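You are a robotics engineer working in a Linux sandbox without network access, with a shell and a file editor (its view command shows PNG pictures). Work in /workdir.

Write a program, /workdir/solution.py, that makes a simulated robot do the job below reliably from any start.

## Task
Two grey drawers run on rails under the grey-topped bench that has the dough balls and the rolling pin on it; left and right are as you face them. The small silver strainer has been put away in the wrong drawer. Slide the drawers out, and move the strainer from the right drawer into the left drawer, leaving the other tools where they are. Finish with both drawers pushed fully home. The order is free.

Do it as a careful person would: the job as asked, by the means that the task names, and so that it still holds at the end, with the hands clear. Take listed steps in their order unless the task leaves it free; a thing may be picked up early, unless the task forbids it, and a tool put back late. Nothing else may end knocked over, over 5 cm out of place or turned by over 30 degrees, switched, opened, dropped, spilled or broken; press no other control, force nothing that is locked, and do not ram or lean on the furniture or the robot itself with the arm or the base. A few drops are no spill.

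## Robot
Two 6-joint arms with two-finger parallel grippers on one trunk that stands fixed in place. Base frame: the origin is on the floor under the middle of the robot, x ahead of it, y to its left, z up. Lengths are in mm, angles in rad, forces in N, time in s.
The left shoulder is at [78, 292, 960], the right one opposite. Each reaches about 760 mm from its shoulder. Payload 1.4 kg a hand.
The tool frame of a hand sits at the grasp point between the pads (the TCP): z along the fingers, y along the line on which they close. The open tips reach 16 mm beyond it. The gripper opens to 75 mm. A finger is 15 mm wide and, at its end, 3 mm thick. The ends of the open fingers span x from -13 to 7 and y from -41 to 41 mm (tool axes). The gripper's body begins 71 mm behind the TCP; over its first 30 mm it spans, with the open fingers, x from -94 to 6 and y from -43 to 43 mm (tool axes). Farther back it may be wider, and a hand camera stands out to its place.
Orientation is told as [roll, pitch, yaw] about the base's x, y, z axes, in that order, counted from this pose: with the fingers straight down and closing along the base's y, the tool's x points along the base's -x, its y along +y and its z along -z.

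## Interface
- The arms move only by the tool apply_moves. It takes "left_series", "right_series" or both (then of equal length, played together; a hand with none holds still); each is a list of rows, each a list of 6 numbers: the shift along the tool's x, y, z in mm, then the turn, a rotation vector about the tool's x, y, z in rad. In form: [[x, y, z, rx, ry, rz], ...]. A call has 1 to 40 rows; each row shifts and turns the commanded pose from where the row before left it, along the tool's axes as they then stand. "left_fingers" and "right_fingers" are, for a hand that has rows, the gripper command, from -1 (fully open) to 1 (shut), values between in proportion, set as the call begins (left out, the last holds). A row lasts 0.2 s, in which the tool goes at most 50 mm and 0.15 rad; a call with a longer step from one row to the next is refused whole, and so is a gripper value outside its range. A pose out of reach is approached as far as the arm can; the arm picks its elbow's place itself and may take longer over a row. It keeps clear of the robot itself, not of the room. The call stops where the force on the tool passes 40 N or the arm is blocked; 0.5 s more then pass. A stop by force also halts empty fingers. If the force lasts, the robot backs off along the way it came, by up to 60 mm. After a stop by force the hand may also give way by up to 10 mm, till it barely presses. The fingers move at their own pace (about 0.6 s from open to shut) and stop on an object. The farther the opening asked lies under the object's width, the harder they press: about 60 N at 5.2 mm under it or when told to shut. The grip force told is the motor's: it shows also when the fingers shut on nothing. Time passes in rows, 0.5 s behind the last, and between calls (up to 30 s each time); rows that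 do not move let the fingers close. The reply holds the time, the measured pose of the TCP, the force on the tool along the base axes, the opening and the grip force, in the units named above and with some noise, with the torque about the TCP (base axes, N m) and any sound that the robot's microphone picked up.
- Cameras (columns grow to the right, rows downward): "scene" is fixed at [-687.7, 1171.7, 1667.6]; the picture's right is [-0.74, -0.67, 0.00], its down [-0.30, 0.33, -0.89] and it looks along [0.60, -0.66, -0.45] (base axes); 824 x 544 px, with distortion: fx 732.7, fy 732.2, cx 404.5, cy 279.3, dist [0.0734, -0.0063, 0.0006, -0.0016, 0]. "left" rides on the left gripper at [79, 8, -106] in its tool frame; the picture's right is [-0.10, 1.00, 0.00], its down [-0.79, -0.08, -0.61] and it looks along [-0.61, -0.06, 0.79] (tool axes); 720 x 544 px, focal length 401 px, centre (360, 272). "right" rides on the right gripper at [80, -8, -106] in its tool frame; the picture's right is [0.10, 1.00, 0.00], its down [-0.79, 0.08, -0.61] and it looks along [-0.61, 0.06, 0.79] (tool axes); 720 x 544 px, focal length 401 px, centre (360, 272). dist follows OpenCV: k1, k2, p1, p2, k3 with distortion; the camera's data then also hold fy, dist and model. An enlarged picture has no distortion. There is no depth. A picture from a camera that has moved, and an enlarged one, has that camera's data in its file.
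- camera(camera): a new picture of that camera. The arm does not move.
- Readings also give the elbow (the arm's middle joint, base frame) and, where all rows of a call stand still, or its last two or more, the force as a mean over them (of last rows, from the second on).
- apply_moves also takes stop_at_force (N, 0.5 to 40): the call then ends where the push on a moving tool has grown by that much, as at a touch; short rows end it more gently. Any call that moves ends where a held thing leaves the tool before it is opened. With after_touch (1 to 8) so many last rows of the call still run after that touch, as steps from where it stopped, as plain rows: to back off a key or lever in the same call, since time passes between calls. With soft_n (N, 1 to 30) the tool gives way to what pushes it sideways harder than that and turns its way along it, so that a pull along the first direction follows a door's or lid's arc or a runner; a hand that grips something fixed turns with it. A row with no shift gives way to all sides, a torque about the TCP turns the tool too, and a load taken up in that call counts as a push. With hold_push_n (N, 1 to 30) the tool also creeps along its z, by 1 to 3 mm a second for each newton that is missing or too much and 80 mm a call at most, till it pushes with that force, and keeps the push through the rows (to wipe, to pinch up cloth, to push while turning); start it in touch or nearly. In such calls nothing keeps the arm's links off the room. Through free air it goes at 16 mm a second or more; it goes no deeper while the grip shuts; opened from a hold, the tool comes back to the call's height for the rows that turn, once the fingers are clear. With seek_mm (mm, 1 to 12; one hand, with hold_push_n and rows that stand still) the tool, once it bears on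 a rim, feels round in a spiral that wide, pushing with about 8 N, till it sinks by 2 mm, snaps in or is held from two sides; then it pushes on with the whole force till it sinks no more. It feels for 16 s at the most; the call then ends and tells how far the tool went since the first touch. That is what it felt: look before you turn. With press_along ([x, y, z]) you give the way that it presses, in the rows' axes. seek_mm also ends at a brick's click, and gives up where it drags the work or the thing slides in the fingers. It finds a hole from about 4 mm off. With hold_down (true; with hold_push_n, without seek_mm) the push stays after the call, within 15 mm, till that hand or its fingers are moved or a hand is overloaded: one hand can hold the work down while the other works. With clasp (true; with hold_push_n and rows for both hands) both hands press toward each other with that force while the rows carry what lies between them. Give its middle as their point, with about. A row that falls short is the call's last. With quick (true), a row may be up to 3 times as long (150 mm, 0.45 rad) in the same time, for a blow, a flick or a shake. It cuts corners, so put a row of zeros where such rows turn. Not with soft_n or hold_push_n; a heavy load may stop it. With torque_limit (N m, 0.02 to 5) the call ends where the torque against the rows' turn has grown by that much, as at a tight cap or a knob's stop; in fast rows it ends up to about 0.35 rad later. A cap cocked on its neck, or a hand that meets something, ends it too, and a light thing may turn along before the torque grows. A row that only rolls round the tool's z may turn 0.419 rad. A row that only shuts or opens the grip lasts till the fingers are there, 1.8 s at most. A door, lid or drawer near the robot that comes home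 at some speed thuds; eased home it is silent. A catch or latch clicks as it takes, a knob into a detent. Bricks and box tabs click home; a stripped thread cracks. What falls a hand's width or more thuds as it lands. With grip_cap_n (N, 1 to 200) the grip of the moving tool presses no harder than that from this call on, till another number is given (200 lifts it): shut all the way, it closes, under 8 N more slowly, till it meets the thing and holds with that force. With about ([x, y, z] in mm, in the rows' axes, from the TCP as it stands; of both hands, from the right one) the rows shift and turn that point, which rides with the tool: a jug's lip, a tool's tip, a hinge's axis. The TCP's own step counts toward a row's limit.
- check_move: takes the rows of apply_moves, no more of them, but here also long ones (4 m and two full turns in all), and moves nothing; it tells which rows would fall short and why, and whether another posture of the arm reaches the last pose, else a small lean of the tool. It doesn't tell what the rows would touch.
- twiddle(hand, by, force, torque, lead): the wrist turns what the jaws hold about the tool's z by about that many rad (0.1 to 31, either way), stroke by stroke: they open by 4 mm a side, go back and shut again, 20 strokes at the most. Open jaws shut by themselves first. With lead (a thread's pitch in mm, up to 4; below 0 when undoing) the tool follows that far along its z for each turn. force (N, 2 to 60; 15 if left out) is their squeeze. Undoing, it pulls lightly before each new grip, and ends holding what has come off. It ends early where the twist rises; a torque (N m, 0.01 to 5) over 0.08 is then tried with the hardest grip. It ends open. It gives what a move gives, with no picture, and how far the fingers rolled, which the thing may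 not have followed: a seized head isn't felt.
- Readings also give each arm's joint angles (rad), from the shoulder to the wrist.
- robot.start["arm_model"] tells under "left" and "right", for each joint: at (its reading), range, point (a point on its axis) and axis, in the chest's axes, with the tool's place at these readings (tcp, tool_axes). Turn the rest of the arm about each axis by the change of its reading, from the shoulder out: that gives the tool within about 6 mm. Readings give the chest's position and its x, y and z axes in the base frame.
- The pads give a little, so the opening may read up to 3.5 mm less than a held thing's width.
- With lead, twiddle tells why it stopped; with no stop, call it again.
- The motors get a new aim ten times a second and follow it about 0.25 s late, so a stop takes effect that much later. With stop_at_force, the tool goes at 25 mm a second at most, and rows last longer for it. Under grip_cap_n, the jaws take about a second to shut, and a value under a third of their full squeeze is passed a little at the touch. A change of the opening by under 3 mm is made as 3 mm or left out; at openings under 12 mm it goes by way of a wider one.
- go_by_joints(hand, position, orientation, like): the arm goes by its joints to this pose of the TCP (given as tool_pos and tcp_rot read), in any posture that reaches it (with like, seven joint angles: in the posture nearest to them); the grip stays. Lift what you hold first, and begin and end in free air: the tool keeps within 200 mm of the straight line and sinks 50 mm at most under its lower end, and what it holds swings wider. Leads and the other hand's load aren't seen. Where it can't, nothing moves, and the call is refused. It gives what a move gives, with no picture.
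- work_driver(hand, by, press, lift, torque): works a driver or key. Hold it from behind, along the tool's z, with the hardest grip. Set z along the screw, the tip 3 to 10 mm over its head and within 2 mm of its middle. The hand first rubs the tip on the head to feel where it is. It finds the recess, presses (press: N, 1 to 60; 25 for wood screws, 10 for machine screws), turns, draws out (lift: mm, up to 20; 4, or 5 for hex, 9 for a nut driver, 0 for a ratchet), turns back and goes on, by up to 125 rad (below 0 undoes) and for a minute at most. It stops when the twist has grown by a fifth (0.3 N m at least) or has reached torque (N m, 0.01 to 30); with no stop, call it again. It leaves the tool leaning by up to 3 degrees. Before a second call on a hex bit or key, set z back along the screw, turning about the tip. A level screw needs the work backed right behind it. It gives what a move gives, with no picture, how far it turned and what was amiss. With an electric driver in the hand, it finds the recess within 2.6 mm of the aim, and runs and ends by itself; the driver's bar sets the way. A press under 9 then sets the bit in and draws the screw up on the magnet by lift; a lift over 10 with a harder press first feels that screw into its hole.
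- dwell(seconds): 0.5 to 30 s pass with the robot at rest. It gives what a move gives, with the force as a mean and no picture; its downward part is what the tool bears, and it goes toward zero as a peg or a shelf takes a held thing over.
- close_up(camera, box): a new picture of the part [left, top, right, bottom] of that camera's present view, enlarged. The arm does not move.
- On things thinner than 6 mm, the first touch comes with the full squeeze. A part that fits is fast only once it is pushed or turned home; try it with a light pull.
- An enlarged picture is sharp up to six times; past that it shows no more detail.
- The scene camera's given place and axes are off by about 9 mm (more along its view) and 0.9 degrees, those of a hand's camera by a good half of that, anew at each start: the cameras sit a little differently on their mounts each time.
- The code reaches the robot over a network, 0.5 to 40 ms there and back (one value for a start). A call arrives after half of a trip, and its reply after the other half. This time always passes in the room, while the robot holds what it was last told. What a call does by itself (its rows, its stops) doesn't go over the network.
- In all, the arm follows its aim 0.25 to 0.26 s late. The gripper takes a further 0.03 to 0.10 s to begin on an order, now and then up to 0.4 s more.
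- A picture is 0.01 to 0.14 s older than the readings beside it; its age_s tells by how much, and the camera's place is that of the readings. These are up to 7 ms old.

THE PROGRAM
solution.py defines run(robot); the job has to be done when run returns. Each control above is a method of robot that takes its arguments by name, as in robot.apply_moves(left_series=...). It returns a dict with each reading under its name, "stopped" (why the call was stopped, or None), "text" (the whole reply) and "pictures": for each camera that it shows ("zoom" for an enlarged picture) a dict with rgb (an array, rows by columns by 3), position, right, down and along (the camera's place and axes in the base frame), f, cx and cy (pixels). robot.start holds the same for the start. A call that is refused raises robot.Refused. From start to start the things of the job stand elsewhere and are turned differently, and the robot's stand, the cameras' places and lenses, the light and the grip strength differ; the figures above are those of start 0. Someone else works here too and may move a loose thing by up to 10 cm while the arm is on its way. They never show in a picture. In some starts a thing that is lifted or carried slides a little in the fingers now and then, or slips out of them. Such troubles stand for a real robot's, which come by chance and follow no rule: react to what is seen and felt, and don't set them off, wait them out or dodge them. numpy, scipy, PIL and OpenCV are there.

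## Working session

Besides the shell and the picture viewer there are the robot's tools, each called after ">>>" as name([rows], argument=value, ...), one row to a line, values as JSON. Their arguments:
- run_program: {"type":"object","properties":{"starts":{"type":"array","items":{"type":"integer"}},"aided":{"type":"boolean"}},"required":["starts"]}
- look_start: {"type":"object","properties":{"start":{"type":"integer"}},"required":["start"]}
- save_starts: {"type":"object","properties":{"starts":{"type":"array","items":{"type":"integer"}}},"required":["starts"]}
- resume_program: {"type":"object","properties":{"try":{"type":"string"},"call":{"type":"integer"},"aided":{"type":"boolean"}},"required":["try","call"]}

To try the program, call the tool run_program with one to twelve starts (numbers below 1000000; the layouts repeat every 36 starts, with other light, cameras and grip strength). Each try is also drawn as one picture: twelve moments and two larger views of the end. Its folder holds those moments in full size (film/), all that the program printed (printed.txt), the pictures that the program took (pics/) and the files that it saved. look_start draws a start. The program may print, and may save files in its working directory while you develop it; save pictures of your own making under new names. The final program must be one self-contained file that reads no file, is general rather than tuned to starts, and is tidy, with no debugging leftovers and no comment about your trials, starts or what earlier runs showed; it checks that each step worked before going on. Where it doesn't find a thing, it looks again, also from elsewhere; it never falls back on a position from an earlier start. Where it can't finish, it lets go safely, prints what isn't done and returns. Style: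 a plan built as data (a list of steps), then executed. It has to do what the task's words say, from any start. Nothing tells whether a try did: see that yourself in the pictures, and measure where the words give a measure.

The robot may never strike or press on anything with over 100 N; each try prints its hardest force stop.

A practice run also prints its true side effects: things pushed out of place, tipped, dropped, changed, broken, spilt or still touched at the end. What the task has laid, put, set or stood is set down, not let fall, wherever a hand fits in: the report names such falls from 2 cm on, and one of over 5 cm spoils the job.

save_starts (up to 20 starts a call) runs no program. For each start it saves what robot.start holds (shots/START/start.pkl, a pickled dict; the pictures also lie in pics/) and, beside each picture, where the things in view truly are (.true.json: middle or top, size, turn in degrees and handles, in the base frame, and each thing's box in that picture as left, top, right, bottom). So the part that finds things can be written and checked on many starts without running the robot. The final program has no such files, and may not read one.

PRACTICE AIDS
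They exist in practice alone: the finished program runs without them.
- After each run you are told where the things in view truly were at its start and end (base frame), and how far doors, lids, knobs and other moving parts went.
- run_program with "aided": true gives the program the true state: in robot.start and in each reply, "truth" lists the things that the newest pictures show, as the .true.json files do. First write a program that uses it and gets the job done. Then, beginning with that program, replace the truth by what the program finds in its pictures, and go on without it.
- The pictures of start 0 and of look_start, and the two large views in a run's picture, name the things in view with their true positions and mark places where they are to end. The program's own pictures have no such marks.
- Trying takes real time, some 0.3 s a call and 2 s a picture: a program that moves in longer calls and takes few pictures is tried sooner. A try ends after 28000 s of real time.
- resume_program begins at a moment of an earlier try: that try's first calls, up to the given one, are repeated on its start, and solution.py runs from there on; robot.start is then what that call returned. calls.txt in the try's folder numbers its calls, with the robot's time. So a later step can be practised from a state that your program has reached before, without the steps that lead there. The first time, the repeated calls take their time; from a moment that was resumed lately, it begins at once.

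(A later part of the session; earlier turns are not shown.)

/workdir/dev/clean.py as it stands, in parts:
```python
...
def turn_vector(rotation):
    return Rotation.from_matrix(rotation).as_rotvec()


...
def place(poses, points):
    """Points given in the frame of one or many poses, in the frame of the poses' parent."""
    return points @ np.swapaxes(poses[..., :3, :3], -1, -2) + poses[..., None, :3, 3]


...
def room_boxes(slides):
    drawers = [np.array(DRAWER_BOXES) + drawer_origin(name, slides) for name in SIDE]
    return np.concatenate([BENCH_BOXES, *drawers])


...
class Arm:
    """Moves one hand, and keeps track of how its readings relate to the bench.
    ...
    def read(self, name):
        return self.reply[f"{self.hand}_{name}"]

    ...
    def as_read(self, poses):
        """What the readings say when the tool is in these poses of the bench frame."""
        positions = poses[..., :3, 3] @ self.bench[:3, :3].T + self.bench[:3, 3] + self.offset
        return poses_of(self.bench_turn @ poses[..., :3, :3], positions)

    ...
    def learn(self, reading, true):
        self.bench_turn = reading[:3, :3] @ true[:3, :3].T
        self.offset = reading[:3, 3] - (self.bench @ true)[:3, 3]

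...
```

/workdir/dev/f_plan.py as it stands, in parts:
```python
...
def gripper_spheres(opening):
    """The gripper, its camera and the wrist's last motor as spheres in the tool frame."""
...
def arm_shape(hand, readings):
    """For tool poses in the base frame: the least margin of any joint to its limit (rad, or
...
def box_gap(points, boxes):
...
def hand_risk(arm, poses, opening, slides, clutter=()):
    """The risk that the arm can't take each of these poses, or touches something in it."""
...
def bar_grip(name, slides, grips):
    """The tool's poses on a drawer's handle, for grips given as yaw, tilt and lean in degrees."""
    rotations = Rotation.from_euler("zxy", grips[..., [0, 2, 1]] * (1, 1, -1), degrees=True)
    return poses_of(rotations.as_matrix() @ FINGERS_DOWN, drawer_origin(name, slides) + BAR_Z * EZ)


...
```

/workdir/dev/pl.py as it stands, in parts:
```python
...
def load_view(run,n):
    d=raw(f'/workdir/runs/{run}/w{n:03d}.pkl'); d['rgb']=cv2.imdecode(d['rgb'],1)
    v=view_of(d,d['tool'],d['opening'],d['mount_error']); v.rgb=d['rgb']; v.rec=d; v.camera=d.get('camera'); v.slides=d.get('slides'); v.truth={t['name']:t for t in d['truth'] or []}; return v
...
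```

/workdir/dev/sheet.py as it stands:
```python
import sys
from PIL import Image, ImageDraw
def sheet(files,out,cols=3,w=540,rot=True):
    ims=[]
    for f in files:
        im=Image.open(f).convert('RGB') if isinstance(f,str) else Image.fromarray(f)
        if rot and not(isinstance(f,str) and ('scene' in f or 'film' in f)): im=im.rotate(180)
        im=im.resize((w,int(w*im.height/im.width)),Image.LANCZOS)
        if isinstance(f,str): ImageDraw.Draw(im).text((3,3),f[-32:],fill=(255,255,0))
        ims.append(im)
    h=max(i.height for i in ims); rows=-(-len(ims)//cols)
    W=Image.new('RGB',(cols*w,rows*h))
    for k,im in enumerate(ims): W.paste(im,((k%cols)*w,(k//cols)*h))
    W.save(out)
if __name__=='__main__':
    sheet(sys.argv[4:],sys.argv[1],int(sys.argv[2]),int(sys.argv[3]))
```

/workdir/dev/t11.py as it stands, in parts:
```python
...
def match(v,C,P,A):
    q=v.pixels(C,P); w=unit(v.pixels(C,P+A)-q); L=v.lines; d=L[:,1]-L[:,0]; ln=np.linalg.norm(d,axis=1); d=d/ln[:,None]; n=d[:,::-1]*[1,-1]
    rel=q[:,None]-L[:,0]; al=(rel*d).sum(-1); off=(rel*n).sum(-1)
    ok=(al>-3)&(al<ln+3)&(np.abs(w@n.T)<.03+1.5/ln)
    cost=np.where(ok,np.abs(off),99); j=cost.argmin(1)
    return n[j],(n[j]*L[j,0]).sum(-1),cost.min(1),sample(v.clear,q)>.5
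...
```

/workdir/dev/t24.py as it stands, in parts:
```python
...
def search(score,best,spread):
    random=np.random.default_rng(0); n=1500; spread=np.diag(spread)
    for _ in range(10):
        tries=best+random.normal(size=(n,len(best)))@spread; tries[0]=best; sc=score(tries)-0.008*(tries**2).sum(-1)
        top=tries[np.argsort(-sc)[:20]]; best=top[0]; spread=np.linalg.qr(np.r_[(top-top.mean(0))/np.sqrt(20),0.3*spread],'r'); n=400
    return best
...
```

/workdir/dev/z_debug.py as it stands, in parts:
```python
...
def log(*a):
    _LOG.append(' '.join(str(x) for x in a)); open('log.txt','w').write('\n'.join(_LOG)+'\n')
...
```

```bash
cd /workdir/runs/017_start80; n=$(grep -n "limit at 73" log.txt | grep TROUBLE | head -1 | cut -d: -f1); sed -n "$((n-22)),$((n+40))p" log.txt | cut -c1-210
```

```text
STROKE left 0.0 ('left', array([-90.,  40.,  10.]), 0.0) 0.8s
  l 480.8 4 [-219.   122.6  949.8] lag [ 0.1  1.9 -3.8] [ 0.4  0.5 -0.1] F [ 4. -1.  1.] op 30.6 0.0
  l 481.5 0 [-219.2  123.1  949.2] lag [-0.2  0.5 -0.6] [0.1 0.1 0.1] F [ 1.  -0.1 -0.3] op 30.6 0.1
  l 487.5 26 [-342.   170.   794.3] lag [0.7 0.4 0. ] [-0.5  0.   0.5] F [ 0.1  0.4 -0.3] op 30.6 0.0
LOOK 55 left good [58, 0, 43] 0.57 corr [ 3.8 -0.8  5.3] [-2.3  1.8  0.9] off [-3.9  0.1 -3.2] slides [306.3 318.4] [302.0, 317.7] [463.0, 149.0, 731.0] 139.0 16 [681.0, 781.0]
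  l 488.6 2 [-334.   169.6  791. ] lag [ 1.6 -1.   1.7] [-0.2 -0.6 -0. ] F [-1.6 -3.1  2.6] op 30.6 0.0
  l 489.5 2 [-331.3  173.2  779.4] lag [ 1.5 -0.3  1.3] [ 0.1 -0.6 -0.1] F [-1.9 -0.6  3.3] op 30.6 0.1
  l 490.4 2 [-327.4  177.4  771.5] lag [-0.7  2.3  1.1] [ 0.5 -0.3 -0.1] F [-1.   0.4  2.2] op 30.6 0.0
  l 491.4 2 [-319.8  176.8  764.1] lag [-0.7  1.5  1.2] [ 0.2 -0.5  0. ] F [-2.6  0.5  2.2] op 30.6 0.1
  l 492.3 2 [-313.6  178.7  755.9] lag [-1.3  1.8  0.6] [ 0.3 -0.3  0. ] F [-0.9 -0.4  2.7] op 30.6 0.1
  l 493.2 2 [-305.9  179.9  749. ] lag [-0.6  1.5  0.8] [ 0.2 -0.5  0. ] F [-1.5  0.3  1.5] op 30.6 0.1
  follow miss [ 0.4 -0.1  0. ]
  l 494.7 4 [-304.3  179.3  749.6] lag [1.  0.9 1.4] [ 0.2 -0.5  0.2] F [-1.   1.   1.9] op 10.5 59.8
  l 501.0 29 [-45.8 190.7 749.5] lag [-26.6  12.6   1.3] [4.7 4.5 2.7] F [-19.5   3.4  11.3] op 10.5 59.6
  l 502.1 3 [-17.4 191.4 749.5] lag [-26.   13.4   1.3] [4.9 4.8 2.9] F [-20.3   2.6  11.4] op 10.5 59.9
  l 504.9 11 [-12.9 191.4 749.8] lag [-26.5  13.3   1.6] [5.  4.9 3. ] F [-16.5   1.2   9.2] op 10.2 59.4
  l 507.6 11 [ -8.7 191.3 749.7] lag [-27.3  13.3   1.5] [5.1 5.  3. ] F [-16.8   0.7   9.3] op 10.2 60.2
  l 510.3 11 [ -3.3 191.5 749.8] lag [-26.9  13.4   1.6] [5.2 5.1 3.1] F [-16.6   1.5  10.2] op 10.2 59.8
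  l 513.0 11 [  1.6 191.5 749.7] lag [-27.   13.5   1.5] [5.3 5.1 3.1] F [-16.5   2.5   9.9] op 10.2 60.3
  l 515.8 11 [  4.2 191.6 749.3] lag [-29.4  13.6   1.1] [5.4 5.7 3.2] F [-17.    1.7  10.4] op 10.2 60.0
  l 518.5 11 [  4.2 191.7 748.6] lag [-34.4  13.7   0.4] [5.8 6.8 3.2] F [-21.5   5.2   9.1] op 10.2 60.2 EXTRA ['the left forearm leant on something, up to 20 N']
  l 521.8 0 [ -1.1 190.9 750.7] lag [-0.4  0.1  0.3] [ 0.1  0.1 -0. ] F [-0.8 -0.4 -0.1] op 10.5 59.9 EXTRA ['the left forearm leant on something, up to 8 N', 'hardest press of base, trunk or arm so far: 101 N'
TROUBLE in run_rows the left arm was stopped: stopped in row 11 (left hand): the force on the tool passed its limit at 73 N (the readings are from after the stop); the commanded pose is now the measured one
TROUBLE in command the left arm was stopped: stopped in row 11 (left hand): the force on the tool passed its limit at 73 N (the readings are from after the stop); the commanded pose is now the measured one
DRAG (array([1., 0., 0.]), np.float64(306.2745710013939)) {'to_stop': True} stopped True [ -1.1 190.9 750.7]
  l 523.3 4 [ -1.  190.6 750.7] lag [-0.3 -0.2  0.3] [ 0.1  0.1 -0. ] F [ 1.4 -0.9  0.1] op 24.5 0.1 EXTRA ['hardest press of base, trunk or arm so far: 101 N']
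  l 525.6 9 [-30.8 173.2 791.5] lag [ 0.8  0.3 -7.7] [-0.2  0.5 -0.4] F [ 4.9 -0.9 -2.1] op 24.5 0.0 EXTRA ['hardest press of base, trunk or arm so far: 101 N']
LOOK 56 left good [43, 0, 22] 0.71 corr [-3.  -2.7 -5.8] [ 2.6 -1.8 -0.3] off [-0.9  2.8  2.5] slides [  8.1 318.4] [3.8, 317.7] [759.0, 148.0, 731.0] 140.0 16 [683.0, 780.0]
STROKE left 0.0 ('left', array([-90.,  45.,   0.]), 0.0) 0.1s
  l 527.4 4 [-34.5 170.9 785.8] lag [ 0.1  0.8 -7.7] [-0.3  0.6 -0.2] F [ 2.3  0.1 -2.2] op 30.3 0.1 EXTRA ['hardest press of base, trunk or arm so far: 101 N']
  l 528.1 0 [-34.8 171.9 784.6] lag [-0.3  1.  -1.2] [0.1 0.1 0.1] F [-1.1  0.  -1. ] op 30.3 0.1 EXTRA ['hardest press of base, trunk or arm so far: 101 N']
  l 530.3 6 [-53.1 178.9 783.8] lag [-2.6 -1.  -7.6] [0.4 1.1 0.1] F [ 2.9 -1.6 -1.1] op 30.3 0.0 EXTRA ['hardest press of base, trunk or arm so far: 101 N']
LOOK 57 left good [45, 0, 25] 0.62 corr [-6.3  5.5 -3.6] [-0.2 -0.1 -0.3] off [ 5.3 -2.8  6.1] slides [  9.4 318.4] [3.8, 317.7] [759.0, 148.0, 731.0] 140.0 16 [683.0, 780.0]
  l 531.4 2 [-44.2 181.5 793.5] lag [ 1.8 -1.8  7.1] [-0.3 -1.2  0.3] F [-4.8  1.2  2.5] op 30.3 0.0 EXTRA ['hardest press of base, trunk or arm so far: 101 N']
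  l 532.5 3 [-39.  180.6 779.1] lag [-1.2 -0.9  3. ] [ 0.1 -0.5  0.2] F [-5.7  1.7  3.6] op 30.3 0.1 EXTRA ['hardest press of base, trunk or arm so far: 101 N']
  l 533.4 2 [-31.  180.1 772.6] lag [-1.  -1.   4.6] [-0.  -0.7  0.2] F [-4.6  0.7  2.1] op 30.3 0.0 EXTRA ['hardest press of base, trunk or arm so far: 101 N']
  l 534.3 2 [-23.1 180.6 763.8] lag [-0.4 -0.4  4.3] [-0.  -0.7  0.2] F [-7.6  1.6  3.4] op 30.3 0.1 EXTRA ['hardest press of base, trunk or arm so far: 101 N']
  l 535.2 2 [-16.5 179.6 757.5] lag [-0.7 -1.1  5.5] [-0.  -0.9  0.2] F [-4.4  0.9  3. ] op 30.3 0.0 EXTRA ['hardest press of base, trunk or arm so far: 101 N']
  l 536.2 2 [ -8.5 179.5 750. ] lag [ 0.2 -1.5  5.9] [-0.  -1.   0.3] F [-4.1  0.8  2.7] op 30.3 0.1 EXTRA ['hardest press of base, trunk or arm so far: 101 N']
  follow miss [ 0.9 -0.5  1. ]
  l 537.7 4 [ -9.4 179.3 747.9] lag [-0.7 -1.7  3.8] [-0.2 -0.1  0.3] F [-3.4  0.7  2.3] op 10.5 59.7 EXTRA ['hardest press of base, trunk or arm so far: 101 N']
  l 540.4 11 [ -9.1 179.4 747.4] lag [-5.4 -1.5  3.3] [-0.2  0.6  0.4] F [-8.   1.3  4.2] op 10.5 60.0 EXTRA ['hardest press of base, trunk or arm so far: 101 N']
  l 543.1 11 [ -9.  179.6 747.1] lag [-10.3  -1.2   3. ] [-0.1  1.3  0.4] F [-12.4   2.2   6.5] op 10.5 60.0 EXTRA ['hardest press of base, trunk or arm so far: 101 N']
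  l 545.9 11 [ -7.7 180.  746.3] lag [-13.9  -0.8   2.2] [0.2 2.5 0.6] F [-16.2   1.2   8.9] op 10.5 60.1 EXTRA ['hardest press of base, trunk or arm so far: 101 N']
  l 548.6 11 [ -5.2 179.9 746.4] lag [-16.4  -0.8   2.3] [0.3 2.8 0.7] F [-15.9   1.4   8.6] op 10.5 59.9 EXTRA ['hardest press of base, trunk or arm so far: 101 N']
  l 551.3 11 [ -4.6 180.2 745.3] lag [-20.8  -0.5   1.2] [0.5 4.1 0.9] F [-19.9   0.9  11.7] op 10.5 59.5 EXTRA ['hardest press of base, trunk or arm so far: 101 N']
  l 554.0 11 [ -4.4 180.3 744.7] lag [-25.6  -0.3   0.6] [0.8 5.3 1.1] F [-21.6   1.1  13.8] op 10.5 59.9 EXTRA ['hardest press of base, trunk or arm so far: 101 N']
  l 556.8 11 [ -4.2 180.2 744. ] lag [-30.4  -0.3  -0.1] [1.  6.3 1.3] F [-23.2   1.6  15.5] op 10.5 60.2 EXTRA ['hardest press of base, trunk or arm so far: 101 N']
  l 559.5 11 [ -4.1 180.4 743.4] lag [-35.3  -0.1  -0.7] [1.4 7.6 1.6] F [-23.9   1.1  16.8] op 10.5 59.9 EXTRA ['hardest press of base, trunk or arm so far: 101 N']
  l 562.2 11 [ -4.  180.8 742.6] lag [-40.2   0.4  -1.5] [1.7 8.6 2. ] F [-26.2   0.6  17. ] op 10.5 59.5 EXTRA ['hardest press of base, trunk or arm so far: 101 N']
  l 564.9 11 [ -3.5 180.7 742. ] lag [-44.7   0.3  -2.1] [2.1 9.8 2.3] F [-27.4   0.5  19.2] op 10.5 60.1 EXTRA ['hardest press of base, trunk or arm so far: 101 N']
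  l 567.6 11 [ -3.2 181.1 741.3] lag [-49.4   0.8  -2.8] [ 2.6 11.   2.7] F [-27.5   0.4  18.7] op 10.5 59.7 EXTRA ['hardest press of base, trunk or arm so far: 101 N']
  l 569.4 0 [ -5.1 178.9 743.7] lag [-0.4 -1.   0.3] [ 0.1 -0.1 -0.1] F [ 0.9 -1.2 -0.2] op 10.5 60.5 EXTRA ['hardest press of base, trunk or arm so far: 101 N']
TROUBLE in run_rows the left arm was stopped: stopped in row 3 (left hand): the force on the tool passed its limit at 40 N (the readings are from after the stop); the commanded pose is now the measured one
TROUBLE in command the left arm was stopped: stopped in row 3 (left hand): the force on the tool passed its limit at 40 N (the readings are from after the stop); the commanded pose is now the measured one
DRAG (array([1., 0., 0.]), np.float64(9.415338232291647)) {'to_stop': True} stopped True [ -5.1 178.9 743.7]
  l 571.0 4 [ -5.  179.  743.7] lag [-0.3 -0.9  0.3] [ 0.1 -0.1 -0.1] F [ 1.1 -1.5 -0.1] op 24.5 0.0 EXTRA ['hardest press of base, trunk or arm so far: 101 N']
  l 573.3 9 [-35.9 174.8 787.2] lag [ 2.1  0.4 -6.4] [-0.1  0.4 -0.3] F [ 5.  -1.2 -2.9] op 24.5 0.0 EXTRA ['hardest press of base, trunk or arm so far: 101 N']
LOOK 58 left good [56, 0, 17] 0.73 corr [ 8.8 -2.1 -0.8] [0.1 0.1 0.1] off [-3.4 -0.6  6.9] slides [  1.1 318.4] [0.0, 317.7] [763.0, 148.0, 731.0] 140.0 16 [683.0, 780.0]
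STROKE right 0.0 ('right', array([90., 35.,  0.]), 169.16379300851173) 0.9s
  r 575.6 4 [-349.6 -475.  1027.9] lag [-0.3  1.8  0.4] [ 0.1 -0.6 -0.4] F [-0.5  0.5 -0.7] op 30.3 0.0 EXTRA ['hardest press of base, trunk or arm so far: 101 N']
  l 576.3 0 [-28.9 173.9 785. ] lag [-1.8  1.2 -1.4] [0.1 0.3 0. ] F [-4.3  1.1  0.6] op 24.5 0.0 EXTRA ['hardest press of base, trunk or arm so far: 101 N']
  l 580.9 19 [-355.6  385.5 1019.8] lag [-0.1  0.4 -3.3] [ 0.   0.8 -0.6] F [ 3.7  0.8 -0.6] op 24.5 0.1 EXTRA ['hardest press of base, trunk or arm so far: 101 N']
```

```bash
cd /workdir/runs; grep -l "leant\|hardest press" */log.txt; for r in $(grep -l "leant\|hardest press" */log.txt); do echo $r; grep -o "the [a-z]* [a-z ]* leant on something, up to [0-9]* N" $r | sort | uniq -c;  grep -o "hardest press[^']*" $r | tail -1; done; ls 017_start80/film; grep -n "" 017_start80/calls.txt | awk -F: '$1>590 && $1<612' | cut -c1-200; cat /workdir/dev/kin.py
```

```text
007_start12/log.txt
011_start95/log.txt
017_start80/log.txt
007_start12/log.txt
      1 the left forearm leant on something, up to 16 N
      1 the right forearm leant on something, up to 17 N
      1 the right forearm leant on something, up to 43 N
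      1 the right forearm leant on something, up to 44 N
      1 the right forearm leant on something, up to 50 N
hardest press of base, trunk or arm so far: 49 N
011_start95/log.txt
      1 the left forearm leant on something, up to 20 N
      1 the left forearm leant on something, up to 35 N
hardest press of base, trunk or arm so far: 56 N
017_start80/log.txt
      1 the left forearm leant on something, up to 20 N
      1 the left forearm leant on something, up to 8 N
hardest press of base, trunk or arm so far: 101 N
00_0s.png
01_24s.png
02_55s.png
03_79s.png
04_105s.png
05_149s.png
06_197s.png
07_266s.png
08_331s.png
09_419s.png
10_546s.png
11_651s.png
591:591 548.6 s apply_moves
592:592 548.6 s check_move
593:593 551.3 s apply_moves
594:594 551.3 s check_move
595:595 554.0 s apply_moves
596:596 554.0 s check_move
597:597 556.8 s apply_moves
598:598 556.8 s check_move
599:599 559.5 s apply_moves
600:600 559.5 s check_move
601:601 562.2 s apply_moves
602:602 562.2 s check_move
603:603 564.9 s apply_moves
604:604 564.9 s check_move
605:605 567.6 s apply_moves
606:606 567.6 s check_move
607:607 568.7 s apply_moves
608:608 569.4 s go_by_joints
609:609 571.0 s apply_moves
610:610 571.0 s check_move
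611:611 573.3 s apply_moves
import numpy as np
from scipy.spatial.transform import Rotation as Rot
R0=np.diag([-1.,1,-1])
def rv(v): return Rot.from_rotvec(v).as_matrix()
def logm(R): return Rot.from_matrix(R).as_rotvec()
def pose(R,p):
    T=np.eye(4);T[:3,:3]=R;T[:3,3]=p;return T
def Rx(a): return rv([a,0,0])
def Ry(a): return rv([0,a,0])
def Rz(a): return rv([0,0,a])
def tool_pose(r,h): return pose(Rot.from_euler('xyz',r[h+'_tcp_rot']).as_matrix()@R0,r[h+'_tool_pos'])
class Kin:
    def __init__(s,start,h):
        m=start['arm_model'][h]; k=[0,1,3,4,5,6]
        s.at=np.array(m['at'])[k]; s.rng=np.array(m['range'])[k]
        s.pt=np.array(m['point'])[k]+start['chest position']; s.ax=np.array(m['axis'])[k]
        s.ax/=np.linalg.norm(s.ax,axis=1)[:,None]
        s.T0=pose(Rot.from_matrix(np.array(m['tool_axes']).T).as_matrix(),np.array(m['tcp'])+start['chest position'])
    def fk(s,q,full=False):
        T=np.eye(4);P=[];A=[]
        for i in range(6):
            P.append(T[:3,:3]@s.pt[i]+T[:3,3]);A.append(T[:3,:3]@s.ax[i])
            R=rv(s.ax[i]*(q[i]-s.at[i])); T=T@pose(R,s.pt[i]-R@s.pt[i])
        T=T@s.T0
        return (T,np.array(P),np.array(A)) if full else T
    def ik(s,G,q=None):
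        q=np.array([0,.6,1.5,1.0,1.57,0]) if q is None else np.array(q,float)
        for it in range(80):
            T,P,A=s.fk(q,True)
            e=np.r_[G[:3,3]-T[:3,3],200*logm(G[:3,:3]@T[:3,:3].T)]
            if np.linalg.norm(e)<.1: break
            J=np.vstack([np.cross(A,T[:3,3]-P).T,200*A.T])
            dq=np.linalg.solve(J.T@J+100*np.eye(6),J.T@e)
            q=np.clip(q+dq/max(1,np.abs(dq).max()/.3),s.rng[:,0],s.rng[:,1])
        return q,np.linalg.norm(e)
```

View /workdir/runs/017_start80/film.png

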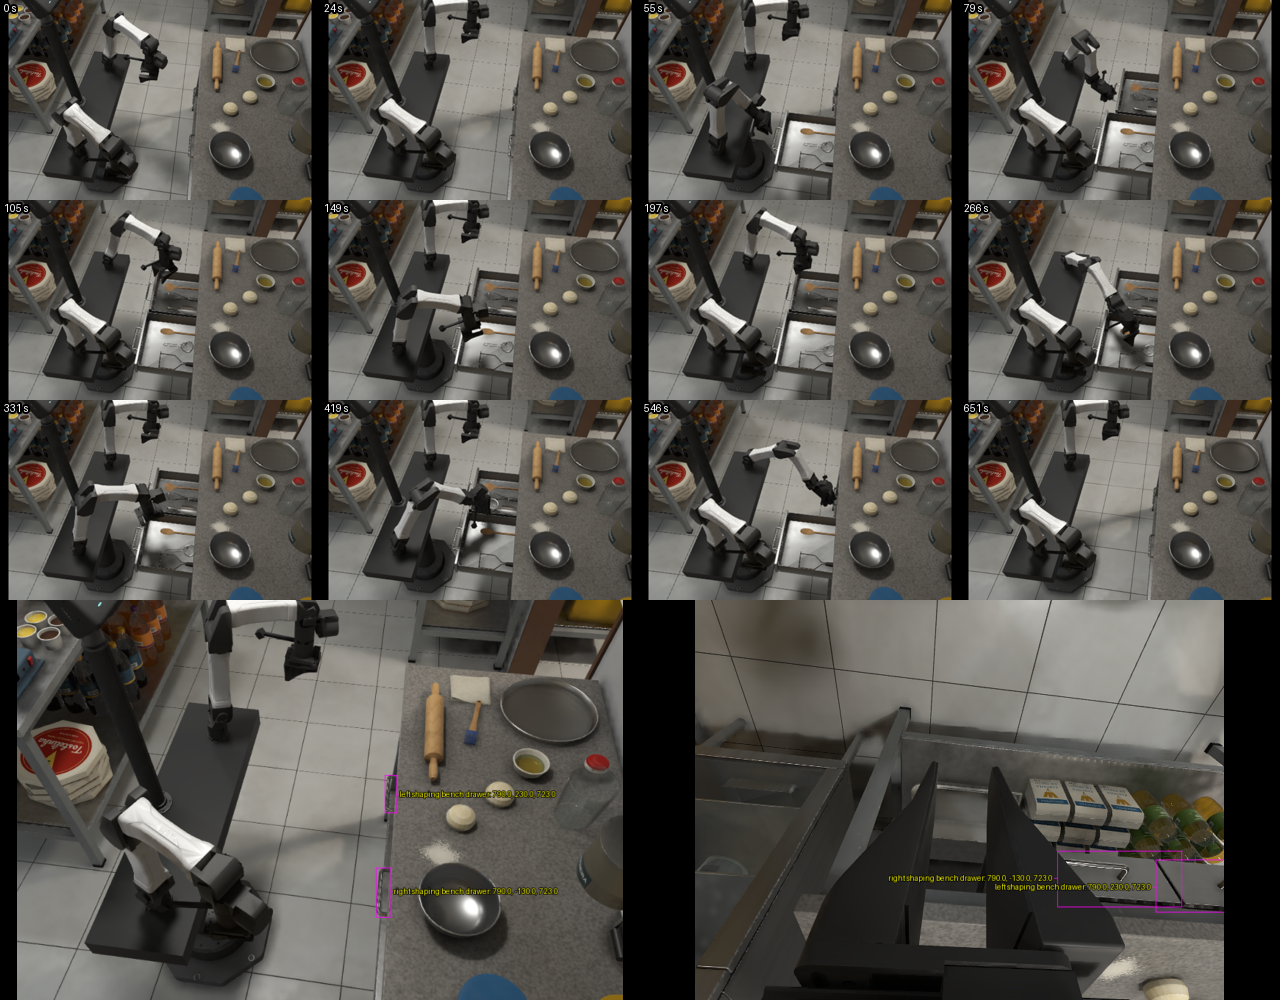

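```bash
cd /workdir/dev; python3 -c "
import cv2
im=cv2.imread('../runs/017_start80/film/10_546s.png'); print(im.shape)
h,w=im.shape[:2]
c=im[int(.12*h):int(.68*h),int(.3*w):int(.75*w)]
cv2.imwrite('../pics/a.png',cv2.resize(c,None,fx=3.2,fy=3.2,interpolation=cv2.INTER_CUBIC))"
cat > t31.py <<'EOF'
exec(open('pl.py').read()); import glob
np.set_printoptions(suppress=True,precision=1,linewidth=200)
v=load_view('017_start80',55); arm=Arm(R,'left'); arm.bench=v.rec['bench']; arm.learn(v.tool,v.camera@np.linalg.inv(v.mount))
print(np.degrees(turn_vector(arm.bench_turn)),arm.offset)
sl={'left':0.,'right':318.}
for g in [(-90,40,10),(-90,30,10),(-90,25,10),(-90,20,10),(-90,15,10),(-90,45,0),(-90,35,0),(-90,25,0)]:
    P=bar_grip('left',sl,np.array(g,float))[None]
    m,c,r=arm_shape('left',arm.as_read(P)); c=place(np.linalg.inv(arm.bench),c)
    sp=gripper_spheres(12); h=place(P,sp[:,:3])
    print(g,m,'arm',c[0],box_gap(c,room_boxes(sl))-r,'hand',(box_gap(h,room_boxes(sl))-sp[:,3]).min(),hand_risk(arm,P,12,sl))
EOF
python3 t31.py
```

```text
(400, 640, 3)
[-4.6 -1.2  0.5] [-3.9  0.1 -3.2]
(-90, 40, 10) [0.8] arm [[ -53.8   99.9  910.3]
 [-148.8  128.   927.2]
 [-203.2  144.1  977.2]] [[ 24.2 121.5 193. ]] hand 20.025377796334308 [0.]
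(-90, 30, 10) [0.7] arm [[ -25.7  100.8  916.8]
 [-117.1  126.3  949.9]
 [-178.9  143.6  989.9]] [[  4.1 100.5 177. ]] hand 10.456985775895575 [0.7]
(-90, 25, 10) [0.5] arm [[ -11.3  101.3  918.2]
 [ -99.9  125.3  959. ]
 [-165.2  143.   993. ]] [[ -4.2  90.6 166.8]] hand 5.038309140954226 [3.5]
(-90, 20, 10) [0.3] arm [[   3.3  102.   918.4]
 [ -82.   124.4  966.7]
 [-150.4  142.4  993.5]] [[-10.1  81.3 154.8]] hand 1.1745251609941185 [11.3]
(-90, 15, 10) [0.2] arm [[  17.8  102.6  917.4]
 [ -63.5  123.4  972.7]
 [-134.9  141.6  990. ]] [[-12.6  72.8 140.1]] hand -0.11806156730117223 [19.]
(-90, 45, 0) [0.7] arm [[ -77.1  131.4  912.9]
 [-174.7  155.4  915.6]
 [-222.7  167.2  972.9]] [[ 46.9 144.  202.7]] hand 19.50431098567578 [0.]
(-90, 35, 0) [0.7] arm [[ -47.8  132.4  923.2]
 [-143.9  154.5  942.8]
 [-200.5  167.5  991.3]] [[ 25.4 121.9 196.7]] hand 16.875481381432444 [0.1]
(-90, 25, 0) [0.7] arm [[ -17.1  133.6  928.4]
 [-108.8  153.3  964.3]
 [-173.1  167.2 1001.8]] [[  7.5 100.9 178.2]] hand 4.1572310621059465 [0.6]
```

View /workdir/pics/a.png

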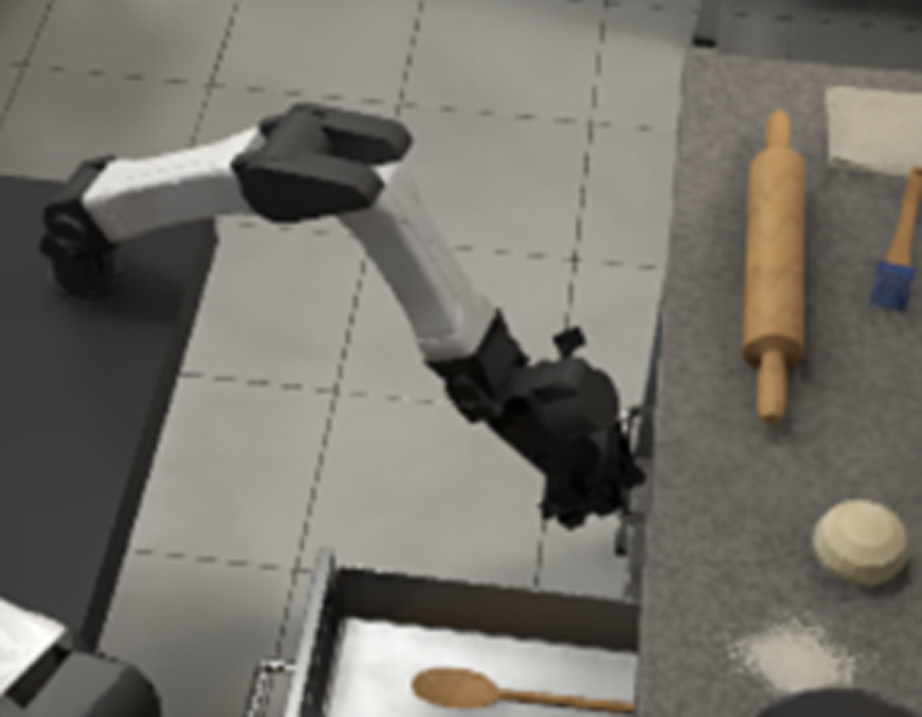

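```bash
cd /workdir/dev; cat t18.py; cat > t32.py <<'EOF'
import re,glob,numpy as np
num=lambda s:[float(x) for x in re.findall(r'-?\d+\.?\d*',s)]
for f in sorted(glob.glob('../runs/01[17]_*/log.txt')):
    out=[]; cur=None
    for l in open(f):
        if l.startswith('STROKE') and 'None' not in l:
            g=num(l[l.index('array'):]); cur=dict(n=l.split()[1][0]+l.split("'")[1][0],goal=float(l.split()[2]),g=g[:3],rows=[])
        elif cur and re.match(r'  [lr] ',l) and 'op' in l:
            m=re.search(r'lag \[(.*?)\] \[(.*?)\] F \[(.*?)\] op (\S+) (\S+)',l)
            if float(m[5])>40 and 5<float(m[4])<18: cur['rows'].append(num(m[1])+num(m[2])+num(m[3]))
        elif l.startswith('DRAG') and cur:
            r=np.array(cur['rows']); F=np.hypot(r[:,6],r[:,7])
            out.append('%s%s t%d/%d F%.0f/%.0f d%.0f'%(cur['n'],'<' if cur['goal'] else '>',cur['g'][1],cur['g'][2],F[1] if len(F)>1 else 0,F.max(),np.linalg.norm(r[:,3:6],axis=1).max())); cur=None
    print(f.split('/')[2][4:],' | '.join(out))
EOF
python3 t32.py
```

```text
exec(open('data.py').read()); exec(open('clean.py').read())
class R: start={}
def mkarms(B):
    arms=[Arm(R,h) for h in SIDE]
    for a in arms:
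        a.bench=B; a.bench_turn=B[:3,:3]; P=park_reading(a.hand); a.reply={a.hand+'_tcp_rot':[0,0,0],a.hand+'_tool_pos':P[:3,3],a.hand+'_opening':75}
    return arms
if __name__=='__main__':
  seen=set()
  for s in range(36):
    B=bench(s); key=tuple(B[:2,3].round())
    if key in seen: continue
    seen.add(key); arms=mkarms(B); sl=dict(SHUT); line=f'{s} {B[:2,3]}'; t=time.time()
    for n,goal in (('right',320),('left',320),('left',0),('right',0)):
        line+=f' | {n[0]}:'
        for k in range(4):
            if abs(sl[n]-goal)<12: break
            p=plan_stroke(arms,n,goal,sl)
            if p is None: line+=' none'; break
            sl[n]=p[2]; line+=f' {p[0].hand[0]}{p[1].astype(int)}{p[2]:.0f}'
        if n=='left' and goal:
            for m in SIDE:
              o=drawer_origin(m,sl); line+=' V'+str(np.array([[plan_view(a,o+e,o+tg,sl)[0] for e,tg in DRAWER_VIEWS] for a in arms]).min(0))
    t2=time.time(); plan_travel(arms[0],backed(bar_grip('left',SHUT,np.array([-90,50,0.])),60),SHUT)
    print(line,round(t2-t,1),round(time.time()-t2,1),flush=True)
start103 rr< t30/0 F15/18 d3 | ll< t30/0 F13/15 d4 | ll> t30/0 F16/16 d5 | ll> t45/0 F16/22 d6 | rr> t30/0 F14/19 d8 | rr> t45/0 F19/24 d8
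start72 rr< t35/0 F16/16 d4 | rr< t10/0 F11/13 d7 | ll< t35/0 F14/14 d5 | ll< t10/0 F14/14 d8 | ll> t10/0 F16/17 d15 | ll> t45/0 F16/21 d4 | rr> t15/0 F13/14 d9 | rr> t45/0 F14/21 d5
start73 rr< t30/0 F11/12 d3 | ll< t30/0 F15/15 d5 | ll> t25/0 F16/17 d10 | ll> t45/0 F18/24 d7 | rr> t35/0 F13/15 d3 | rr> t45/0 F15/23 d7
start74 rl< t45/-30 F10/12 d3 | ll< t35/0 F14/14 d4 | ll< t5/0 F14/14 d10
start75 rr< t35/0 F14/14 d5 | rr< t10/0 F12/12 d7 | ll< t35/0 F14/14 d4 | ll< t10/0 F13/13 d7 | ll> t10/0 F15/15 d14 | ll> t45/0 F14/23 d5 | rr> t15/0 F13/16 d10 | rr> t45/0 F14/22 d4
start76 rr< t35/0 F19/20 d5 | rr< t10/0 F16/18 d9 | ll< t40/0 F10/12 d3 | ll< t10/0 F12/12 d7 | ll> t10/0 F15/15 d12 | ll> t45/0 F12/23 d4 | rr> t15/0 F19/24 d19 | rr> t45/0 F18/25 d6
start79 rr< t30/10 F18/18 d5 | ll< t40/0 F13/15 d4 | ll< t25/0 F13/13 d4 | ll> t20/0 F12/14 d6 | ll> t45/0 F17/23 d5 | rr> t30/0 F18/18 d7 | rr> t50/0 F19/29 d6
start84 rr< t35/0 F13/14 d4 | rr< t10/0 F11/12 d7 | ll< t35/0 F13/13 d4 | ll< t5/0 F13/14 d10 | ll> t15/0 F14/16 d12 | ll> t45/0 F14/27 d4 | rl> t15/-10 F14/16 d8 | rr> t45/0 F13/22 d4
start92 rr< t45/-10 F11/11 d2 | ll< t40/0 F15/15 d4 | ll> t45/0 F24/25 d9 | rr> t45/0 F20/26 d6
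start93 rr< t30/0 F13/13 d4 | ll< t30/0 F12/12 d4 | ll> t20/0 F13/16 d8 | ll> t45/0 F15/22 d5 | rr> t35/0 F15/16 d4 | rr> t45/0 F18/21 d6
start95 rr< t35/0 F14/14 d4 | rr< t10/0 F11/12 d7 | ll< t35/0 F14/14 d4 | ll< t5/0 F14/15 d10 | ll> t10/0 F16/25 d13 | ll> t45/0 F15/24 d5 | rr> t15/0 F14/18 d10 | rr> t45/0 F15/20 d4
start97 rr< t30/10 F13/14 d4 | ll< t35/0 F19/19 d4 | ll> t40/0 F21/27 d12 | rr> t30/0 F16/16 d5 | rr> t45/0 F19/25 d7
start68 rr< t30/0 F13/13 d4 | ll< t30/0 F17/18 d4 | ll> t25/0 F20/21 d11 | ll> t45/0 F21/25 d7 | rr> t30/0 F14/16 d6 | rr> t45/0 F16/22 d6
start69 rr< t35/0 F12/12 d4 | ll< t40/0 F14/14 d4 | ll> t45/0 F20/22 d8 | rr> t45/-10 F16/20 d8
start70 rr< t30/0 F14/14 d4 | ll< t30/0 F15/15 d4 | ll> t30/0 F17/17 d7 | ll> t45/0 F17/24 d7 | rr> t25/0 F17/17 d8 | rr> t45/0 F17/22 d7
start71 rr< t35/0 F16/16 d5 | rr< t10/0 F13/14 d8 | ll< t40/0 F19/19 d3 | ll< t10/0 F19/19 d10 | ll> t20/0 F21/23 d23 | ll> t55/10 F19/30 d5 | rr> t20/0 F13/16 d9 | rr> t45/0 F16/21 d5
start77 rr< t30/10 F13/13 d4 | ll< t35/0 F19/19 d6 | ll< t10/0 F17/18 d10 | ll> t20/0 F18/18 d16 | ll> t45/0 F20/24 d8 | rr> t35/0 F12/15 d2 | rr> t45/0 F17/23 d7
start78 rr< t35/0 F16/16 d5 | rr< t10/0 F14/15 d8 | ll< t35/0 F17/21 d6 | ll< t10/0 F19/19 d9 | ll> t20/0 F19/21 d18 | ll> t45/0 F19/26 d8 | rr> t15/0 F19/19 d14 | rr> t45/0 F15/24 d5
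start80 rr< t30/0 F11/11 d4 | ll< t35/10 F15/15 d5 | ll> t40/10 F20/22 d9 | ll> t45/0 F8/28 d12 | rr> t35/0 F12/15 d2 | rr> t45/0 F15/21 d5
start81 rr< t40/0 F14/15 d4 | rr< t25/0 F10/10 d3 | ll< t30/0 F14/15 d4 | ll> t25/0 F16/17 d10 | ll> t45/0 F17/23 d7 | rr> t30/0 F13/13 d3 | rr> t45/0 F15/21 d5
start82 rr< t30/0 F8/10 d3 | ll< t30/0 F16/16 d4 | ll> t30/0 F17/19 d5 | ll> t45/0 F18/23 d7 | rr> t30/0 F10/12 d3 | rr> t45/0 F14/20 d5
start83 rr< t30/0 F12/13 d4 | ll< t30/0 F15/15 d4 | ll> t30/0 F20/20 d7 | ll> t45/0 F18/26 d7 | rr> t30/0 F15/15 d5 | rr> t45/0 F15/23 d6
start85 rr< t35/0 F20/20 d7 | rr< t10/0 F18/18 d9 | ll< t35/0 F14/15 d5 | ll< t10/0 F12/13 d8 | ll> t15/0 F14/15 d12 | ll> t45/0 F14/24 d5 | rr> t15/0 F21/24 d19 | rr> t45/0 F17/26 d8
start86 rr< t40/0 F14/16 d4 | rr< t10/0 F13/14 d7 | ll< t35/0 F17/20 d5 | ll< t5/0 F18/19 d12 | ll> t20/0 F19/21 d20 | ll> t45/0 F19/26 d6 | rr> t15/0 F14/16 d11 | rr> t45/0 F16/23 d5
```

```bash
cd /workdir/runs; for r in 017_start68 017_start71 017_start81 017_start86; do echo == $r; grep -B3 -A2 "thud" $r/log.txt | cut -c1-220; done
```

```text
== 017_start68
  r 394.4 11 [ -10.1 -180.8  751.8] lag [-16.3  -1.4   4. ] [-1.8  2.4 -1.7] F [-15.2  -1.9   8.8] op 11.7 58.6
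  r 397.2 11 [  -5.3 -180.7  751.9] lag [-16.5  -1.2   4.1] [-1.8  2.5 -1.8] F [-14.5  -2.2   8.1] op 11.7 58.9
  r 399.9 11 [  -1.7 -180.8  751.9] lag [-17.9  -1.3   4.1] [-2.   2.7 -1.9] F [-14.7  -1.4   8.6] op 11.7 59.0
  r 402.7 11 [   1.4 -181.   751.7] lag [-19.8  -1.5   3.9] [-2.1  3.2 -1.9] F [-17.9  -2.    9.3] op 11.7 59.4 EXTRA ['heard: thud']
  r 405.5 11 [   1.7 -181.1  751.4] lag [-24.5  -1.6   3.6] [-2.3  4.1 -2.1] F [-19.6  -2.1  11.4] op 11.7 58.9
  r 408.2 11 [   2.2 -181.3  750.9] lag [-29.   -1.8   3.1] [-2.7  5.3 -2.3] F [-21.9  -1.4  13. ] op 11.7 58.8
== 017_start71
  r 445.0 11 [ -11.9 -180.5  748.5] lag [-19.6  -1.3   2.3] [-1.9  1.8 -1.4] F [-14.4  -2.5   8. ] op 11.2 56.5
  r 447.8 11 [  -7.8 -180.6  748.5] lag [-20.5  -1.4   2.3] [-1.9  1.8 -1.4] F [-14.8  -2.    6.7] op 11.2 56.0
  r 450.6 11 [  -3.  -180.6  748.8] lag [-20.7  -1.5   2.6] [-1.9  2.  -1.4] F [-15.1  -2.    8.4] op 11.2 56.4
  r 453.4 11 [   1.8 -180.4  748.5] lag [-20.9  -1.3   2.3] [-2.   2.  -1.6] F [-14.3  -3.6   8.6] op 11.2 56.0 EXTRA ['heard: thud']
  r 456.1 11 [   2.3 -180.5  748.4] lag [-25.4  -1.4   2.2] [-2.1  2.5 -1.6] F [-17.5  -3.4  10.1] op 11.2 55.8
  r 458.9 11 [   2.7 -180.7  748. ] lag [-30.   -1.6   1.8] [-2.6  3.4 -1.9] F [-20.7  -5.8  13.3] op 11.2 56.6
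== 017_start81
  r 393.1 11 [  -7.8 -178.2  751.4] lag [-12.2   1.    3.9] [-1.3  1.4 -1.2] F [-12.6  -2.1   7.2] op 11.8 54.0
  r 395.8 11 [  -2.7 -178.2  751.3] lag [-12.1   1.    3.8] [-1.3  1.5 -1.3] F [-13.1  -2.    7.5] op 11.8 54.3
  r 398.5 11 [   2.4 -178.3  751.6] lag [-12.    0.9   4.1] [-1.3  1.5 -1.3] F [-10.5  -0.8   6.1] op 11.8 53.9
  r 401.2 11 [   6.2 -178.   751.7] lag [-13.2   1.1   4.2] [-1.3  1.5 -1.3] F [-12.6  -1.4   7.2] op 11.8 54.0 EXTRA ['heard: thud']
  r 403.9 11 [   6.7 -178.   751.7] lag [-17.7   1.1   4.2] [-1.6  2.5 -1.5] F [-17.6  -2.9   9.1] op 11.8 54.1
  r 406.7 11 [   7.  -178.2  751.5] lag [-22.4   0.9   4. ] [-1.9  3.8 -1.7] F [-20.8  -3.6  11.3] op 11.8 53.6
== 017_start86
  l 338.4 10 [-14.2 180.8 749.3] lag [-19.    1.3   1.6] [1.1 2.3 1.5] F [-18.9   0.5  14.1] op 11.2 54.8
  l 340.9 10 [ -9.2 180.9 749. ] lag [-19.    1.4   1.3] [1.1 2.4 1.6] F [-19.4  -0.4  13.5] op 11.2 54.5
  l 343.4 10 [ -3.3 181.1 748.9] lag [-18.1   1.5   1.2] [1.2 2.5 1.6] F [-18.5   1.   14. ] op 11.2 54.8
  l 346.0 10 [  2.4 181.  749. ] lag [-17.4   1.5   1.3] [1.3 2.7 1.7] F [-18.8   0.6  13.5] op 11.2 55.4 EXTRA ['heard: thud']
  l 348.5 10 [  3.1 181.2 748.4] lag [-21.7   1.7   0.7] [1.6 3.5 1.9] F [-24.    1.   19.5] op 11.2 55.3
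  l 351.1 10 [  3.5 181.4 748. ] lag [-26.3   1.9   0.3] [2.1 4.8 2.2] F [-26.1   0.1  20.5] op 11.2 54.8
--
  r 411.1 10 [ -10.3 -179.   748.9] lag [-17.5  -0.2   1.9] [-1.3  1.9 -1.1] F [-14.2  -3.    8.9] op 11.4 55.1
  r 413.6 10 [  -6.3 -179.   749. ] lag [-18.5  -0.2   2. ] [-1.4  2.1 -1.1] F [-14.6  -3.2   8.4] op 11.4 55.3
  r 416.1 10 [  -3.6 -179.1  749. ] lag [-20.8  -0.3   2. ] [-1.5  2.4 -1.2] F [-14.7  -1.7   9.1] op 11.4 54.7
  r 418.6 10 [   1.7 -179.1  749.1] lag [-20.5  -0.3   2.1] [-1.3  2.4 -1.2] F [-14.3  -2.2   9. ] op 11.4 55.0 EXTRA ['heard: thud']
  r 421.2 10 [   2.  -179.2  749. ] lag [-25.2  -0.3   2. ] [-1.6  3.2 -1.3] F [-18.2  -2.8  11.7] op 11.4 55.5
  r 423.7 10 [   2.2 -179.1  748.9] lag [-30.   -0.2   1.9] [-1.9  4.1 -1.5] F [-22.2  -3.8  12.6] op 11.4 55.3
```

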